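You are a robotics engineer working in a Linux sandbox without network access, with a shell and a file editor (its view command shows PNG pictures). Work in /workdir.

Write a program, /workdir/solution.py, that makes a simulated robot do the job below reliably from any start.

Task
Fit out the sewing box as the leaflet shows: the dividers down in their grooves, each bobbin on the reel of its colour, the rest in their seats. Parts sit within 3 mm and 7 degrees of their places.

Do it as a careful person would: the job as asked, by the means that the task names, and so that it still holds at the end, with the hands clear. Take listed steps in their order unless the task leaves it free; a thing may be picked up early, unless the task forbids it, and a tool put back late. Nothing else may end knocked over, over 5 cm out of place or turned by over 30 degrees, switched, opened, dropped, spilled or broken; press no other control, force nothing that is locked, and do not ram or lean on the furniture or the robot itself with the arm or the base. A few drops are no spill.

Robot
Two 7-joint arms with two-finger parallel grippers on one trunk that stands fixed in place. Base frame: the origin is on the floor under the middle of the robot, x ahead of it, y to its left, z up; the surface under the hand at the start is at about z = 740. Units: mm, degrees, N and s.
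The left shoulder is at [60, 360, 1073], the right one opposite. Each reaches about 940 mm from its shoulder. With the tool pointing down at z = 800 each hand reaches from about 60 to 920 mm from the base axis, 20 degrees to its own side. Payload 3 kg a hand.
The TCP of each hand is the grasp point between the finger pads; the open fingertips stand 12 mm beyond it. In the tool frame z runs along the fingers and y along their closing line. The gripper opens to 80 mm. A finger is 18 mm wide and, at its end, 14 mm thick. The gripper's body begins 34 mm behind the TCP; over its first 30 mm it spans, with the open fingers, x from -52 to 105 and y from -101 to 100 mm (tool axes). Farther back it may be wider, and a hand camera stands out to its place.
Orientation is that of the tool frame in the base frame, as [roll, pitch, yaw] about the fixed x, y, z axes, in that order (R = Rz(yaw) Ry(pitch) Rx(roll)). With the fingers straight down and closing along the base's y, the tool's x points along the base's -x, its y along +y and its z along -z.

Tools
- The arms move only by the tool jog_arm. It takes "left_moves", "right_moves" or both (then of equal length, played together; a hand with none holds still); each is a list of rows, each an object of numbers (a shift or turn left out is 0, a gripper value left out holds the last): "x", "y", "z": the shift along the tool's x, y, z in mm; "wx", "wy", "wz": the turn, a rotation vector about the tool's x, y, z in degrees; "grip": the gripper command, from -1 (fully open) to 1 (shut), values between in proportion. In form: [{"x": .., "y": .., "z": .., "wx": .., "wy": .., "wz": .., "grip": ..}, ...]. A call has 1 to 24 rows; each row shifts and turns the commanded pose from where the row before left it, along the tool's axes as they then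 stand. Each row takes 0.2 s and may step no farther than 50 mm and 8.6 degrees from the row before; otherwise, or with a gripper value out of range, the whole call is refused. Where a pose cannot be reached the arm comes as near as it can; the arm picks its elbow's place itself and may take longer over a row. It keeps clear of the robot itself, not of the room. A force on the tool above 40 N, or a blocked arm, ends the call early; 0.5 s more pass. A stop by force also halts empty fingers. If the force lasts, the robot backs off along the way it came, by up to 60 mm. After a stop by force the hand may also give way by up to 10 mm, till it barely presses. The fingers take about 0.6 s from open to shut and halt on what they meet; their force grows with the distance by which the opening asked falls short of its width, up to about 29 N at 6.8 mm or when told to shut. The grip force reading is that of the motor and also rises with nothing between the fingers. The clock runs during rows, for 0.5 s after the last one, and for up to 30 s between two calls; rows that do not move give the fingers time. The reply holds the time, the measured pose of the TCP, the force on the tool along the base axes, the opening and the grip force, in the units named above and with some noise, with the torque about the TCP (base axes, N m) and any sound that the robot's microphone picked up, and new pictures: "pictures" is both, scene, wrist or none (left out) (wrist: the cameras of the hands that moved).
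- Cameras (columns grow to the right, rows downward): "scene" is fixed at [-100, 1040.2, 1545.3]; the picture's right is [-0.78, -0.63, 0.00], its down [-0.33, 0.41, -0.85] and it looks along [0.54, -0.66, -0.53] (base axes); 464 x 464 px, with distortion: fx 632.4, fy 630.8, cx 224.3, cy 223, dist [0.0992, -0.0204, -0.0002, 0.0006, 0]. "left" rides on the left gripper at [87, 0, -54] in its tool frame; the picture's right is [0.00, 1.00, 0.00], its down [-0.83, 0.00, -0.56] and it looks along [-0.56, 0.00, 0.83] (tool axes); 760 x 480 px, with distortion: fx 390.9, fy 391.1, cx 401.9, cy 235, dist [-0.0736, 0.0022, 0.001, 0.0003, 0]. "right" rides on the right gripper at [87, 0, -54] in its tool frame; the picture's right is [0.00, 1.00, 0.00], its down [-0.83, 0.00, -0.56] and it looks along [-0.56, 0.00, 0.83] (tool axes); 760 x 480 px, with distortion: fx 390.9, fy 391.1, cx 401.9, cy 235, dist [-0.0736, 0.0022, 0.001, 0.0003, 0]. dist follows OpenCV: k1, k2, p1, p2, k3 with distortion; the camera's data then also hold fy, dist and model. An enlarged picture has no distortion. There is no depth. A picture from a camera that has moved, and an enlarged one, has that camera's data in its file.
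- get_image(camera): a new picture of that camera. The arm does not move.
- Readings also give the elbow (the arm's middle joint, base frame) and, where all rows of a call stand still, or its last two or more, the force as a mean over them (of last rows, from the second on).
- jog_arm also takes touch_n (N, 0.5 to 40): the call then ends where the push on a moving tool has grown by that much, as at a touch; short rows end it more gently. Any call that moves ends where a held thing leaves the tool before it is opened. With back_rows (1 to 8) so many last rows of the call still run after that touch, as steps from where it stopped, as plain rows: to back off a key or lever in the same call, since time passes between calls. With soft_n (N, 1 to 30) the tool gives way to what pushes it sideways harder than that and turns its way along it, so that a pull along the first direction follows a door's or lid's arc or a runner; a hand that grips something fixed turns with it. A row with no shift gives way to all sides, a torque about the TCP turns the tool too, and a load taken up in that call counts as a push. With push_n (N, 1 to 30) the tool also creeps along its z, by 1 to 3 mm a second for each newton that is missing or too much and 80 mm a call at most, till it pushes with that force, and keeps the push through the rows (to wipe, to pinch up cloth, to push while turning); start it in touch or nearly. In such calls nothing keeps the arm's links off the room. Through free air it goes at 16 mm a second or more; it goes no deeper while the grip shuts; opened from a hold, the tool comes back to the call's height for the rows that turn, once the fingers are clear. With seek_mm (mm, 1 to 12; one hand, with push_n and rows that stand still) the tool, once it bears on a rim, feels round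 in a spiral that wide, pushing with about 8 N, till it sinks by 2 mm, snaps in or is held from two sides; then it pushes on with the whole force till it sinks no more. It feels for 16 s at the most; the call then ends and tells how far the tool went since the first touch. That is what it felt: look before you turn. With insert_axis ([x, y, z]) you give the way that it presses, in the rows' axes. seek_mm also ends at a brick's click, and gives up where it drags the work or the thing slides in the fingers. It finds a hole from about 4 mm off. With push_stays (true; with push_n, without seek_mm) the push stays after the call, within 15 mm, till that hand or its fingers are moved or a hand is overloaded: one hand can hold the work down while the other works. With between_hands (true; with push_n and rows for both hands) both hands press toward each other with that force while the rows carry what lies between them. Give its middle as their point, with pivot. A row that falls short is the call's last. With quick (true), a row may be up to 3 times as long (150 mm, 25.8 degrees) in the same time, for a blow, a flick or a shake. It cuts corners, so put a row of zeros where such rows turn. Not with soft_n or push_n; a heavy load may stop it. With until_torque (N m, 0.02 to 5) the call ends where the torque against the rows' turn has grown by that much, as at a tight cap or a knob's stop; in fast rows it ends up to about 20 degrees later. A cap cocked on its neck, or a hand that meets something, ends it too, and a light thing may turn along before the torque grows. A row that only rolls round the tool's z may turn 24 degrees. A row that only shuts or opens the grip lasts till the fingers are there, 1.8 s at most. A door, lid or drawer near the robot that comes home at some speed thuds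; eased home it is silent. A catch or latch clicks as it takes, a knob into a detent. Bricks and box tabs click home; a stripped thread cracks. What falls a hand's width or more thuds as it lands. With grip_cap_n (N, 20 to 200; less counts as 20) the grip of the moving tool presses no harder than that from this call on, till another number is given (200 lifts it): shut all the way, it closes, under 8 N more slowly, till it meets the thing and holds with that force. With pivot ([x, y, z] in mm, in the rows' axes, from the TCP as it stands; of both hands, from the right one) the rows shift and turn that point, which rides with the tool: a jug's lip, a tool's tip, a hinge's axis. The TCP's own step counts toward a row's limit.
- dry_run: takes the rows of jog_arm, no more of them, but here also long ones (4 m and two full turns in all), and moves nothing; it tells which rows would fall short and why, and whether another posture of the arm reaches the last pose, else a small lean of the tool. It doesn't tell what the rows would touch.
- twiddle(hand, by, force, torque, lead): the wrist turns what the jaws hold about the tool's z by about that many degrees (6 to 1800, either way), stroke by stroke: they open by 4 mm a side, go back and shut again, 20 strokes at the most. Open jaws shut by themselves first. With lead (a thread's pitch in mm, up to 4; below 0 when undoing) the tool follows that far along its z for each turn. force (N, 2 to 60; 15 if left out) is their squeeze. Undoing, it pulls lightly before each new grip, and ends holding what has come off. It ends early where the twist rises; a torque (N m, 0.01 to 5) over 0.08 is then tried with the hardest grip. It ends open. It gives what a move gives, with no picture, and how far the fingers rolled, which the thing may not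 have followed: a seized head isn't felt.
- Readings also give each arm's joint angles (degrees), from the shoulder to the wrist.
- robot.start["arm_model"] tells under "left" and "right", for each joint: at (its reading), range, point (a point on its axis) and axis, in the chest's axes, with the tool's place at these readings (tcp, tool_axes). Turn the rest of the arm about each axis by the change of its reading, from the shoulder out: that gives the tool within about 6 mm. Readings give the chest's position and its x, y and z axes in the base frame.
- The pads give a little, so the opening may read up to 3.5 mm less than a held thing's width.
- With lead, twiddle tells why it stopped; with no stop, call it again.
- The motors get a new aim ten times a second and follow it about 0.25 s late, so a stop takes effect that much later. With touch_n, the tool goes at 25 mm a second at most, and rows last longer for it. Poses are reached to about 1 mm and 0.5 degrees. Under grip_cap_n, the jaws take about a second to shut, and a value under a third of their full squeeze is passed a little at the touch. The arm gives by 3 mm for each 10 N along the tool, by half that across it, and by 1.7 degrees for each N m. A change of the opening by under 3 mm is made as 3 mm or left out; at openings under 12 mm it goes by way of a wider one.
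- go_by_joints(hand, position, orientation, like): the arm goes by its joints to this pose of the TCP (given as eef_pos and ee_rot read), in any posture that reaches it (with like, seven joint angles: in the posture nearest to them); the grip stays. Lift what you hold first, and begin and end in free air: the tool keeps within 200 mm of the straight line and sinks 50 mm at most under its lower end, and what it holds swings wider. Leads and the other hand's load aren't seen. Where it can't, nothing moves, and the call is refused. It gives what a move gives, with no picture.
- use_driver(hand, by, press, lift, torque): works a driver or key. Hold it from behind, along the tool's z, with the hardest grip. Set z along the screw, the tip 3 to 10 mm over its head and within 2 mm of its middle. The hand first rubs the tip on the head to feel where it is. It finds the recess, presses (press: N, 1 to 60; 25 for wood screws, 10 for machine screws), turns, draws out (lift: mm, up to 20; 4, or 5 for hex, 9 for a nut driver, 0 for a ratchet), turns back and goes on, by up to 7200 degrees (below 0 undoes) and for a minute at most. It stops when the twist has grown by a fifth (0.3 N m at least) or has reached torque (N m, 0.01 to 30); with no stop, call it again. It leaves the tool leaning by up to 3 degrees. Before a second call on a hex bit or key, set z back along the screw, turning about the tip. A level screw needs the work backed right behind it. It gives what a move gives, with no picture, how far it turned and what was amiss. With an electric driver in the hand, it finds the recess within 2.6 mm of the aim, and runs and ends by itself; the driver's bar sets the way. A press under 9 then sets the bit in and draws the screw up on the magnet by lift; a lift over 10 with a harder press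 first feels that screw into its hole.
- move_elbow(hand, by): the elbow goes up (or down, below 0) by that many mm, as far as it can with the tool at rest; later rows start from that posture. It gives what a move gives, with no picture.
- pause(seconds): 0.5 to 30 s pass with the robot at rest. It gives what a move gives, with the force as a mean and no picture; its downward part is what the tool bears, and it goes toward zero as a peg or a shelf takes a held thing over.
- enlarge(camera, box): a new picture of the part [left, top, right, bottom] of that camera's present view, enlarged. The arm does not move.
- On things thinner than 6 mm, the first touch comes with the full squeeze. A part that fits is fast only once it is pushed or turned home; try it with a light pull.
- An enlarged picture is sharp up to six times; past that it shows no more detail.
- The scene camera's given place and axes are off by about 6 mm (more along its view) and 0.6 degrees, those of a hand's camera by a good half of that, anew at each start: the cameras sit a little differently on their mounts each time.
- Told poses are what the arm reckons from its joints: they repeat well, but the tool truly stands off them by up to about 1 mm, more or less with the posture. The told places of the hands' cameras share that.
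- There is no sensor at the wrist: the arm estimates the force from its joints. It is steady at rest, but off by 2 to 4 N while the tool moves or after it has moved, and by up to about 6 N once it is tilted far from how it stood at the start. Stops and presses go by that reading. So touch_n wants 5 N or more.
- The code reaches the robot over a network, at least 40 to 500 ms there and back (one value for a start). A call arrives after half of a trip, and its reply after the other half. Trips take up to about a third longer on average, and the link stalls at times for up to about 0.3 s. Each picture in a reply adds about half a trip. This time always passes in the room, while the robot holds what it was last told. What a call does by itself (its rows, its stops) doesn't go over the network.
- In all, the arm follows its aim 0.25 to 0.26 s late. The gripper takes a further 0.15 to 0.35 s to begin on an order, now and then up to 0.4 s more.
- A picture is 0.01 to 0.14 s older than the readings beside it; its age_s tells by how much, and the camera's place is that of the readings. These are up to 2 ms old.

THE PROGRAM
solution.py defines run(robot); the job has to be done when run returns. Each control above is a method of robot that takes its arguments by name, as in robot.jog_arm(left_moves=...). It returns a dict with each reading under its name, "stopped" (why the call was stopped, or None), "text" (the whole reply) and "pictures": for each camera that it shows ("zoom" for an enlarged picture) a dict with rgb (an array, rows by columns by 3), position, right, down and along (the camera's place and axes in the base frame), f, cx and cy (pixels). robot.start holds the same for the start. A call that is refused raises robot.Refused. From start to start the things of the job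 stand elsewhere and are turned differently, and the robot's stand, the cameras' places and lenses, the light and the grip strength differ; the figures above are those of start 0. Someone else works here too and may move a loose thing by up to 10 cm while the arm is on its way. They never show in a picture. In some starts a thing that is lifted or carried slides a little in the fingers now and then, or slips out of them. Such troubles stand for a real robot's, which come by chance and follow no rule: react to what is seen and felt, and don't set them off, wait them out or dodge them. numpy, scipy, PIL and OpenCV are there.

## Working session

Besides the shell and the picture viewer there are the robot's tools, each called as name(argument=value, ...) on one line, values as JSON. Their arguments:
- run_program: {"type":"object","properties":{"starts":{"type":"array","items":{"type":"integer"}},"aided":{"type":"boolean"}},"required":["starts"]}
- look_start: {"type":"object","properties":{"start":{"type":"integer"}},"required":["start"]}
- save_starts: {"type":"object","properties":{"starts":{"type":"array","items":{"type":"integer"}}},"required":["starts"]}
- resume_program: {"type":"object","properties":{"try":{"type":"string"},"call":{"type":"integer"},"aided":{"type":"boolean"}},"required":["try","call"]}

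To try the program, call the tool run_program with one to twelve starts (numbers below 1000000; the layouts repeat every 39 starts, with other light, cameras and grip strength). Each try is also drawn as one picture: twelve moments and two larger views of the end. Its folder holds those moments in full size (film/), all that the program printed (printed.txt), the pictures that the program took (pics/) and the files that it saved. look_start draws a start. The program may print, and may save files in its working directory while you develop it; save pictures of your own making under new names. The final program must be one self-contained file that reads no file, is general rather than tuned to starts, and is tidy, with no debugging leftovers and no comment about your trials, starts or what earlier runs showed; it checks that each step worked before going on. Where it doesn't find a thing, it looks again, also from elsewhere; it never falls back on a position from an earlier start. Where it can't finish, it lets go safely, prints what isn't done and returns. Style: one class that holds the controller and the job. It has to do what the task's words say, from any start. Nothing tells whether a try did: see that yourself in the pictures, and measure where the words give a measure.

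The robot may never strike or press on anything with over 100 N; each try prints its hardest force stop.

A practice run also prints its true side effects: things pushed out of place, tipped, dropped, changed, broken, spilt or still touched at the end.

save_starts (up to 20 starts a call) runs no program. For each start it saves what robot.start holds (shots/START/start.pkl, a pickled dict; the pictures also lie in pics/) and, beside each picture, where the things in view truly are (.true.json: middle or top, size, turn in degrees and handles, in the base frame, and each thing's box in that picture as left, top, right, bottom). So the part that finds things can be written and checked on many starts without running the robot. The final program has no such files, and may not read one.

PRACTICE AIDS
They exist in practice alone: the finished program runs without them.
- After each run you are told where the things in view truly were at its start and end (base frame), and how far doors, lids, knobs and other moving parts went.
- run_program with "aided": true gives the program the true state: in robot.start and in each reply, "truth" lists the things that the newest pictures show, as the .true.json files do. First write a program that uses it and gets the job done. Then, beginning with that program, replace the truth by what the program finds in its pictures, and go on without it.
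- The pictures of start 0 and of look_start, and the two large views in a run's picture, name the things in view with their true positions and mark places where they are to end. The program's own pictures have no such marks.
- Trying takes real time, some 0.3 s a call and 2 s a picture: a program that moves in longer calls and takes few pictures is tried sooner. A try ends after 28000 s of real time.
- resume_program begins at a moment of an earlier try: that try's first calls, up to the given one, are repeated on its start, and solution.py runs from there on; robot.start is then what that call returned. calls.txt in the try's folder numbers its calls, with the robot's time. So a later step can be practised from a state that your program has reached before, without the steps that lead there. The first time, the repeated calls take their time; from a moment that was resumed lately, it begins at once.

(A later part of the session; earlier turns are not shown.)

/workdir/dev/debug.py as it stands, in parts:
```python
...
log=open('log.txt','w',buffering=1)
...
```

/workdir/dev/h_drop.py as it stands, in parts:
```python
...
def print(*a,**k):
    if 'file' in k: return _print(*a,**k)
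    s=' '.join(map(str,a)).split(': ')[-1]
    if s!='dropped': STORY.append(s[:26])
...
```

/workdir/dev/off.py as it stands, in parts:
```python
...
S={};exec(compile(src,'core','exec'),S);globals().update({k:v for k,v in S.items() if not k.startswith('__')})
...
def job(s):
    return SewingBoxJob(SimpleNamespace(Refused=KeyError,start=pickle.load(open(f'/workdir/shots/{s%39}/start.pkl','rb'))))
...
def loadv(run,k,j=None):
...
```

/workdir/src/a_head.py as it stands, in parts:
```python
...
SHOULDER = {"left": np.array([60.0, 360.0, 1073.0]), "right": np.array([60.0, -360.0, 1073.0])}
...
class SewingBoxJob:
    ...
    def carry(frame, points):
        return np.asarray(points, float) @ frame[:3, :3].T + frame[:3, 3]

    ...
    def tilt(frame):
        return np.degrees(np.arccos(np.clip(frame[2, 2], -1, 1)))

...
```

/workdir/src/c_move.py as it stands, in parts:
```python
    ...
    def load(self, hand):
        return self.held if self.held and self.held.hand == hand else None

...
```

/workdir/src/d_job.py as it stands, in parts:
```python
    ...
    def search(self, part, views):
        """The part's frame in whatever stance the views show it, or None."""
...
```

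```bash
cd /workdir/dev; cat > t28.py <<'EOF'
from off import *
M=pickle.load(open('/workdir/shots/5/start.pkl','rb'))['arm_model']
def fk(h,q):
    m=M[h];T=np.eye(4);P=[];A=[]
    for i in range(7):
        p,a=np.array(m['point'][i]),np.array(m['axis'][i]);P.append(T[:3,:3]@p+T[:3,3]+[0,0,1073]);A.append(T[:3,:3]@a)
        R=Rotation.from_rotvec(a*np.radians(q[i]-m['at'][i])).as_matrix();S=np.eye(4);S[:3,:3]=R;S[:3,3]=p-R@p;T=T@S
    return np.array(P),np.array(A),T[:3,:3]@m['tcp']+T[:3,3]+[0,0,1073]
if __name__=='__main__':
  j=job(0)
  for f in sorted(glob.glob('/workdir/runs/02[4678]*/v*.pkl')+glob.glob('/workdir/runs/030*/v*.pkl')):
    h,p,r,s=pickle.load(open(f,'rb'));R=Rotation.from_euler('xyz',r[h+'_ee_rot'],degrees=True).as_matrix();t=np.degrees(np.arccos(-R[2,2]))
    if t>28:
        q=r[h+'_joint angles'];P,A,tcp=fk(h,q);pos=np.array(r[h+'_eef_pos']);al=R[:,2];w=pos-207*al-SHOULDER[h];ac=w-al*(w@al);w=w-88*ac/np.linalg.norm(ac)+SHOULDER[h]
        print(f[14:-4],h[0],pos.round(),round(t),'J456',np.round(q[3:6]),'wrist',(P[5]-pos).round(),'model',(w-pos).round(),'j6z',A[5][2].round(2))
EOF
python3 t28.py | cut -c1-170
```

```text
024_start2/v183 r [ 890. -165.  818.] 30 J456 [ 60. -45.  28.] wrist [-163.  -67.  140.] model [-175.  -38.  136.] j6z -0.22
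024_start2/v188 r [673.  60. 839.] 30 J456 [ 58. -37.  77.] wrist [-87.  32. 204.] model [-102.   45.  195.] j6z -0.41
024_start2/v192 r [673.  60. 870.] 30 J456 [ 58. -36.  79.] wrist [-89.  34. 203.] model [-103.   46.  194.] j6z -0.42
026_start12/v157 r [ 894. -162.  818.] 30 J456 [60. -9. 24.] wrist [-170.  -54.  137.] model [-172.  -48.  137.] j6z 0.04
026_start12/v163 r [557. 170. 840.] 30 J456 [57. 45. 85.] wrist [ 26. -74. 211.] model [ 37. -93. 201.] j6z 0.34
026_start12/v167 r [556. 172. 870.] 30 J456 [58. 43. 86.] wrist [ 26. -75. 210.] model [ 38. -94. 201.] j6z 0.35
027_start17/v208 r [ 923. -190.  822.] 46 J456 [ 54. -52.  11.] wrist [-189.  -91.   81.] model [-204.  -46.   83.] j6z -0.16
027_start17/v217 r [702. -23. 823.] 46 J456 [69. 44. 71.] wrist [  -6. -136.  179.] model [  -7. -157.  161.] j6z 0.59
028_start13/v212 r [698. -20. 856.] 72 J456 [ 98. -46.  30.] wrist [-192.   28.  114.] model [-211.   20.   76.] j6z -0.77
028_start14/v103 r [ 920. -142.  838.] 46 J456 [ 50. -63.  15.] wrist [-182.  -90.   96.] model [-204.  -49.   81.] j6z -0.48
028_start14/v111 r [ 636. -101.  838.] 46 J456 [ 114. -142.   16.] wrist [-85. -84. 190.] model [-191.  -84.   84.] j6z -0.49
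028_start14/v221 r [ 877. -246.  835.] 30 J456 [ 62. -42.  43.] wrist [-148.   11.  170.] model [-158.   32.  157.] j6z -0.49
028_start14/v226 r [658. 194. 807.] 30 J456 [ 48. -45.  60.] wrist [-125.  -35.  184.] model [-141.  -26.  173.] j6z -0.5
028_start14/v231 r [657. 194. 848.] 30 J456 [ 52. -44.  62.] wrist [-126.  -34.  183.] model [-143.  -25.  172.] j6z -0.5
028_start34/v056 l [844.  12. 837.] 38 J456 [ 59. -47.  32.] wrist [-163.   55.  145.] model [-182.   36.  128.] j6z 0.58
028_start34/v062 l [615. 351. 858.] 38 J456 [94. 23. 86.] wrist [ 46.  41. 217.] model [ 41.  64. 212.] j6z -0.11
028_start34/v066 l [660. 420. 838.] 39 J456 [76. 23. 93.] wrist [ 47.  45. 215.] model [ 41.  64. 212.] j6z -0.11
028_start8/v067 r [ 912. -153.  837.] 46 J456 [ 57. -56.  10.] wrist [-181.  -91.   98.] model [-204.  -47.   81.] j6z -0.48
028_start8/v075 r [736.  39. 837.] 46 J456 [ 83. -82.   2.] wrist [-113. -120.  152.] model [-183.  -95.   89.] j6z -0.71
028_start8/v105 r [886. -97. 837.] 30 J456 [ 56. -33.  29.] wrist [-162.  -77.  136.] model [-171.  -57.  135.] j6z -0.11
028_start8/v110 r [582. 226. 861.] 30 J456 [ 77. -42.  42.] wrist [-117.  -76.  177.] model [-143.  -66.  161.] j6z -0.5
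028_start8/v114 r [583. 226. 846.] 30 J456 [ 76. -43.  41.] wrist [-117.  -78.  176.] model [-143.  -67.  160.] j6z -0.5
028_start8/v140 r [ 910. -153.  817.] 46 J456 [ 56. -46.   6.] wrist [-185.  -88.   93.] model [-205.  -48.   80.] j6z -0.44
030_start20/v151 l [540.  20. 835.] 64 J456 [115. -14.  41.] wrist [-176.  -64.  124.] model [-184.  -65.  112.] j6z 0.81
030_start20/v338 r [ 441. -122.  835.] 64 J456 [122. -46.  80.] wrist [-74. 136. 163.] model [-115.  140.  133.] j6z -0.37
030_start20/v386 r [521.  19. 833.] 67 J456 [113.  -2.  42.] wrist [  17. -200.  102.] model [  17. -199.  104.] j6z 0.89
030_start20/v494 l [743. 132. 846.] 41 J456 [111.   2. -10.] wrist [-193.   45.  106.] model [-192.   47.  108.] j6z 0.32
030_start20/v539 l [480.  20. 824.] 46 J456 [ 94. -12.  84.] wrist [-11. -99. 202.] model [ -21. -106.  197.] j6z 0.3
030_start20/v553 r [504.  16. 815.] 48 J456 [106.  54.  67.] wrist [  39. -113.  191.] model [  36. -152.  162.] j6z 0.44
030_start20/v823 l [500.  -8. 853.] 71 J456 [ 67. -44. 117.] wrist [ -41. -171.  141.] model [ -71. -179.  117.] j6z 0.44/workdir/dev/t28.py:12: RuntimeWarning: invalid value encountered in arccos
  h,p,r,s=pickle.load(open(f,'rb'));R=Rotation.from_euler('xyz',r[h+'_ee_rot'],degrees=True).as_matrix();t=np.degrees(np.arccos(-R[2,2]))
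```

```bash
cd /workdir; grep -h "align pinpoint" -A1 runs/02[4-9]*/log.txt | awk '/align pinpoint/{m=$NF} /take/{k=$3; if($2=="thimble"||$2=="pincushion")k=$2; if(k=="short"||k=="divider")next; print k,m}' | sort -k1,1 -k2n | awk '{a[$1]=a[$1]" "$2; n[$1]++} END{for(k in a)print k,n[k],substr(a[k],1,60)}'; cd dev; cat > t29.py <<'EOF'
from off import *
import re,ast
def cases(run):
    last=[];out=[]
    have={int(f[-7:-4]) for f in glob.glob(f'/workdir/runs/{run}/v*.pkl')}
    for l in open(f'/workdir/runs/{run}/log.txt'):
        m=re.match(r'#(\d+) t',l)
        if m and int(m[1]) in have: last.append(int(m[1]))
        m=re.match(r'\s+found (.*?) \[(.*?)\] tilt (\d+)( true (\[.*\]) (\d+))?',l)
        if m and 'divider' not in m[1]: out.append((m[1],last[-3:],m[5] and np.array(ast.literal_eval(m[5])),m[6] and int(m[6])))
    return out
if __name__=='__main__':
  for run in sys.argv[1:]:
    seen=None
    for name,ks,c,t in cases(run):
        if seen is not None and c is not None and name==seen[0] and np.abs(c-seen[1]).max()<2: continue
        seen=(name,c) if c is not None else None
        j,v=loadv(run,ks[0]);vs=[v]+[loadv(run,k,j)[1] for k in ks[1:]];p=j.P[name];t0=time.time()
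        f=j.search(p,vs);m=None if f is None else j.carry(f,p.middle)
        print(run[-7:],ks[0],name,'true',c,t,'->',None if f is None else ((m-c).round(1) if c is not None else m.round(),round(j.tilt(f))),round(time.time()-t0,1),'s',flush=True)
EOF
python3 t29.py 030_start20 029_start5
```

```text
thimble 10  1.0 1.0 1.0 1.0 1.0 1.0 1.0 1.0 1.0 1.0
bobbin 72  0.85 0.85 0.87 0.87 0.88 0.88 0.88 0.88 0.88 0.9 0.9 0.9 0.
tube 11  0.8 0.8 0.83 0.85 0.87 0.9 0.92 0.92 0.93 0.95 0.95
reel 66  0.85 0.87 0.88 0.88 0.88 0.9 0.92 0.92 0.92 0.92 0.93 0.93 
pincushion 11  0.62 0.62 0.63 0.68 0.68 0.68 0.68 0.7 0.7 0.72 0.77
measure 13  0.72 0.73 0.75 0.78 0.78 0.82 0.83 0.83 0.88 0.9 0.9 0.92 0
start20 113 red reel true [444. -31. 760.] 0 -> (array([ 1., -0.,  0.]), 0) 0.1 s
start20 138 yellow reel true [558.   6. 754.] 90 -> (array([-0.2, -0.5, -0.5]), 84) 5.1 s
start20 157 yellow reel true [536.  19. 760.] 0 -> (array([0.8, 0. , 0. ]), 0) 0.4 s
start20 184 green reel true [ 598. -149.  760.] 0 -> (array([ 0.1, -0.9,  0. ]), 0) 0.5 s
start20 207 blue reel true [ 373. -291.  760.] 0 -> (array([-0.5, -0.2,  0. ]), 0) 4.1 s
start20 328 blue reel true [ 402. -117.  754.] 90 -> (array([ 0.7,  0. , -1.2]), 84) 4.6 s
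start20 343 blue reel true [ 439. -111.  760.] 0 -> (array([-0.4,  0.4,  0. ]), 0) 3.6 s
start20 371 purple reel true [510. -10. 754.] 90 -> (array([-0.2, -0.2, -1.2]), 87) 5.2 s
start20 391 purple reel true [520.  18. 760.] 0 -> (array([0.6, 0.4, 0. ]), 0) 0.3 s
start20 417 red bobbin true [614. -51. 746.] 0 -> (array([-0.4, -0.7, -0.1]), 0) 0.1 s
start20 446 yellow bobbin true [ 688. -110.  746.] 0 -> (array([ 0.9, -0.6, -0.1]), 0) 0.1 s
start20 471 green bobbin true [683. 108. 746.] 0 -> (array([ 0. ,  0.4, -0.1]), 0) 0.0 s
start20 484 green bobbin true [658. 125. 746.] 0 -> (array([0. , 1.5, 4.3]), 61) 1.7 s
start20 497 green bobbin true [720. 132. 746.] 180 -> (array([ 0.2,  0.3, -0.1]), 0) 0.1 s
start20 527 blue bobbin true [478.  65. 746.] 0 -> (array([-0.9, -1.1,  5.8]), 67) 1.7 s
start20 541 blue bobbin true [484.  21. 750.] 90 -> (array([ 0. , -0.2,  1.1]), 88) 1.5 s
start20 556 blue bobbin true [502.  18. 746.] 0 -> (array([-0.1,  0.5, -0.1]), 0) 0.0 s
start20 580 purple bobbin true [681.  46. 750.] 90 -> (array([ 2.8, -1.7, -4.1]), 0) 0.1 s
start20 762 thimble true None None -> (array([ 337., -212.,  744.]), 74) 2.3 s
start20 785 thimble true None None -> (array([653.,  61., 752.]), 0) 0.3 s
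start20 811 needle tube true [528. -24. 749.] 89 -> (array([-0.6, -0.1, -0.3]), 91) 4.7 s
start20 825 needle tube true [500.   1. 772.] 0 -> (array([ 0.7, -0.6,  0. ]), 0) 0.1 s
start20 850 pincushion true None None -> (array([420., -40., 762.]), 0) 4.9 s
start20 875 tape measure true [612.  56. 750.] 0 -> (array([0.4, 0. , 0. ]), 0) 0.1 s
_start5 165 green bobbin true [592. 266. 750.] 90 -> (array([-0.5,  0. ,  0.3]), 89) 1.7 s
```

```bash
cd /workdir && wc -l src/*.py && cat src/a_head.py
```

```text
  190 src/a_head.py
  492 src/b_see.py
  375 src/c_move.py
  392 src/d_job.py
 1449 total
"""Fit out the sewing box in the leaflet's order: dividers, reels, bobbins, then the rest.

Units are mm and degrees. A hand's pose is [x, y, z, yaw, pitch, roll], with the fingers
straight down at zero angles. A thing's frame is a 4 x 4 matrix with its origin in the middle
of its foot and its z pointing up.
"""
from contextlib import suppress
from itertools import product
from types import SimpleNamespace

import cv2
import numpy as np
from scipy.spatial import KDTree
from scipy.spatial.transform import Rotation

TABLE = 740.0
UP = np.array([0.0, 0.0, 1.0])
DOWN = np.diag([-1.0, 1.0, -1.0])
MAP_LOW, MAP_HIGH, MAP_STEP = np.array([220.0, -520.0]), np.array([1130.0, 760.0]), 2.5
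STEEPNESS = 1.75

# The arms, and the hand as blocks (x from, x to, y from, y to, lowest z) in the tool frame.
SHOULDER = {"left": np.array([60.0, 360.0, 1073.0]), "right": np.array([60.0, -360.0, 1073.0])}
TWIST = {"left": (-195, 105), "right": (-105, 195)}
PARK = {"left": (400, 520, 1050, 0, 0, 0), "right": (400, -420, 1050, 0, 0, 0)}
LONGEST_STRETCH = 715.0
FINGERTIP = 12.0
HANDOVER = (480, 60, 920)
HAND_BLOCKS = ((-21, 21, 0, 102, -34), (-33, 33, 0, 102, -52), (-53, 0, 0, 18, -44),
               (0, 106, 0, 15, -34), (-55, 55, 0, 55, -95))
FINGER_BLOCKS = ((-9, 9, 0, 14, 12), (-10, 10, 0, 17, -4), (-10, 10, 0, 20, -7.5),
                 (-11, 11, 0, 23.5, -11), (-11, 11, 0, 27, -15))
PAD_EDGES = (((8.96, 1, 10.1), (8.96, 9.47, 10.1)), ((8.96, 9.47, 10.1), (9.29, 9.34, -5.5)),
             ((9.29, 8, -5.5), (-7.65, 8, -5.5)), ((-7.65, 8, -5.5), (-7.65, 1, -5.5)))

# Each colour is a stretch of (log R/G, log B/G), counted from the colour of the table.
COLOURS = {
    "table": ((-0.02, 0.03), (0.03, -0.03)), "pale": ((0.13, -0.13), (0.23, -0.26)),
    "wood": ((0.33, -0.40), (0.47, -0.65)), "walnut": ((0.42, -0.28), (0.57, -0.48)),
    "red": ((0.70, -0.10), (1.40, -0.17)), "pink": ((0.45, 0.07), (0.60, 0.07)),
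    "purple": ((0.22, 0.25), (0.55, 0.75)), "blue": ((-0.13, 0.14), (-0.35, 0.20)),
    "teal": ((-0.30, -0.13), (-1.00, -0.14)), "green": ((-0.10, -0.38), (-0.50, -0.75)),
    "yellow": ((0.26, -0.65), (0.33, -1.45)),
}
LABEL = {name: index for index, name in enumerate(COLOURS)}

# The box, in its own frame.
BOX_OUTER, BOX_INNER, BOX_ROUNDING = (140, 85), (131, 76), 1.0
BOX_UNDERSIDE, BOX_FLOOR, BOX_TOP = 1.8, 12.0, 37.8
PIN_X = {"red": -109, "yellow": -68, "green": -20, "blue": 68, "purple": 109}
PIN_Y, PIN_RADIUS, PIN_TOP = 40, 2.5, 68
HOLDERS = {  # x, y, outer radius, top
    "needle tube": (21, 40, 11.5, 28), "thimble": (88, -39, 6.5, 28),
    "pincushion": (0, -39, 29, 18), "tape measure": (-88, -39, 26, 18),
}
DIVIDER_THICKNESS, DIVIDER_HEIGHT, GROOVE_X, NOTCH_WIDTH = 4.0, 26.0, 45.0, 4.6
RACK_SLOT, RACK_TOP = 6.0, 15.0

# Round parts: the visible profile as (radius, height, colour up to here), the width between
# the pads, and the height of the TCP over the foot.
REEL = ((13.5, 0), (13.5, 2), (12.5, 2), (12.5, 38), (13.5, 38), (13.5, 40)), 27, 37
BOBBIN = ((10.3, 0), (10.3, 1.2), (9.6, 1.2), (9.6, 10.5), (10.3, 10.5), (10.3, 11.7)), 21, 14.5
OTHERS = {
    "thimble": (((8, 21.6, "pale"), (5, 22.7, "pale"), (2, 23.2, "pale")), 19, 19),
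    "needle tube": (((7, 0, "pink"), (8, 1, "pink"), (8, 44, "pink"), (8.7, 44, "pale"),
                     (8.7, 60.5, "pale"), (4.5, 64, "pale")), 18, 53),
    "pincushion": (((25, 0, "wood"), (25, 13, "wood"), (23, 15, "red"), (26.5, 22, "red"),
                    (27, 29, "red"), (24, 36, "red"), (17, 41, "red"), (8, 43.5, "red")), 54, 34),
    "tape measure": (((20, 0, "teal"), (22, 2, "teal"), (22, 18, "teal"), (20, 20, "teal")), 44, 22),
}


class SewingBoxJob:
    """The controller and the job."""

    def __init__(self, robot):
        self.robot = robot
        self.troubles = (RuntimeError, robot.Refused)
        self.read = dict(robot.start)
        self.aim = {hand: np.zeros(6) for hand in SHOULDER}
        self.aim = {hand: self.measured(hand) for hand in SHOULDER}
        self.told_mount, self.mount, self.table_colour = {}, {}, {}
        for hand in SHOULDER:
            camera = self.camera_frame(robot.start["pictures"][hand])
            self.told_mount[hand] = np.linalg.inv(self.tool(self.aim[hand])) @ camera
            self.mount[hand] = self.told_mount[hand]
        self.palette = self.make_palette()
        self.parts = self.make_parts()
        self.box = None
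        self.table = self.room = None
        self.held = None
        self.clutter = np.zeros((0, 3))
        self.mishaps = []

    # ---------------------------------------------------------------- geometry

    @staticmethod
    def frame(origin, angles=(0, 0, 0)):
        out = np.eye(4)
        out[:3, :3] = Rotation.from_euler("ZYX", angles, degrees=True).as_matrix()
        out[:3, 3] = origin
        return out

    def tool(self, pose):
        out = self.frame(pose[:3], pose[3:])
        out[:3, :3] = out[:3, :3] @ DOWN
        return out

    @staticmethod
    def carry(frame, points):
        return np.asarray(points, float) @ frame[:3, :3].T + frame[:3, 3]

    @staticmethod
    def nudged(frame, step, axes=np.eye(3), pivot=(0, 0, 0)):
        """The frame shifted along the axes by step[:3] and turned about them by step[3:],
        round a point of its own."""
        out = frame.copy()
        out[:3, :3] = cv2.Rodrigues(np.radians(axes @ step[3:]))[0] @ frame[:3, :3]
        out[:3, 3] += axes @ step[:3] + (frame - out)[:3, :3] @ pivot
        return out

    def turned(self, part, frame, turn):
        """The part's frame after a turn about its middle and its own axes."""
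        return self.nudged(frame, np.r_[0, 0, 0, turn], frame[:3, :3], part.middle)

    @staticmethod
    def angles(axes):
        return Rotation.from_matrix(axes[:3, :3]).as_euler("ZYX", degrees=True)

    @staticmethod
    def tilt(frame):
        return np.degrees(np.arccos(np.clip(frame[2, 2], -1, 1)))

    @staticmethod
    def heading(vector):
        return np.degrees(np.arctan2(vector[1], vector[0]))

    @staticmethod
    def ring(x, y, radius, z, count=36):
        angle = np.linspace(0, 2 * np.pi, count, endpoint=False)
        return np.c_[x + radius * np.cos(angle), y + radius * np.sin(angle), np.full(count, z)]

    # ---------------------------------------------------------------- the parts

    def make_parts(self):
        """All parts in the leaflet's order, each with its seat in the box's frame."""
        parts = [self.make_divider("long divider", 268.6, 0, 0),
                 self.make_divider("first short divider", 158.6, -GROOVE_X, 90),
                 self.make_divider("second short divider", 158.6, GROOVE_X, 90)]
        for kind, (profile, width, hold), level in (("reel", REEL, 0), ("bobbin", BOBBIN, 40)):
            for colour, x in PIN_X.items():
                painted = [(*corner, colour) for corner in profile]
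                parts.append(self.make_round(f"{colour} {kind}", painted, width, hold,
                                             (x, PIN_Y, BOX_FLOOR + level), PIN_TOP))
        for name, (profile, width, hold) in OTHERS.items():
            x, y, _, top = HOLDERS[name]
            parts.append(self.make_round(name, profile, width, hold, (x, y, BOX_FLOOR), top))
        return parts

    def make_divider(self, name, length, x, yaw):
        half = np.array([length, DIVIDER_THICKNESS, DIVIDER_HEIGHT]) / 2
        points, normals = [], []
        for axis, sign in product(range(3), (1, -1)):
            steps = [np.linspace(-size, size, int(size) + 1) for size in half]
            steps[axis] = [sign * half[axis]]
            points += product(*steps)
            normals += [sign * np.eye(3)[axis]] * (len(points) - len(normals))
        hull = list(product(np.linspace(-half[0], half[0], 60), (-half[1], half[1]), (0, half[2], 2 * half[2])))
        return SimpleNamespace(
            name=name, round=False, length=length, long=x == 0, middle=UP * half[2],
            points=np.array(points) + UP * half[2], normals=np.array(normals), hull=np.array(hull),
            labels=np.full(len(points), LABEL["wood"]), width=DIVIDER_THICKNESS, hold=24, entry=BOX_TOP,
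            seat=self.frame((x, 0, BOX_FLOOR), (yaw, 0, 0)), frame=None, done=False)

    def make_round(self, name, profile, width, hold, seat, entry):
        corners = [(0, *profile[0][1:]), *profile, (0, *profile[-1][1:])]
        points, normals, labels = [], [], []
        for low, high in zip(corners, corners[1:]):
            rise = np.subtract(high[:2], low[:2])
            count = int(np.linalg.norm(rise) / 1.5) + 2
            for radius, z in np.linspace(low[:2], high[:2], count):
                points.append(self.ring(0, 0, radius, z, 72))
                normals.append(self.ring(0, 0, rise[1], -rise[0], 72) * radius / count)
                labels += [LABEL[high[2]]] * 72
        points = np.vstack(points)
        return SimpleNamespace(
            name=name, round=True, either_way=entry == PIN_TOP, middle=UP * profile[-1][1] / 2,
            points=points, normals=np.vstack(normals), hull=points[::7], labels=np.array(labels),
            colour=LABEL[profile[len(profile) // 2 - 1][2]], width=width, hold=hold, entry=entry,
            seat=self.frame(seat), frame=None, done=False)
```

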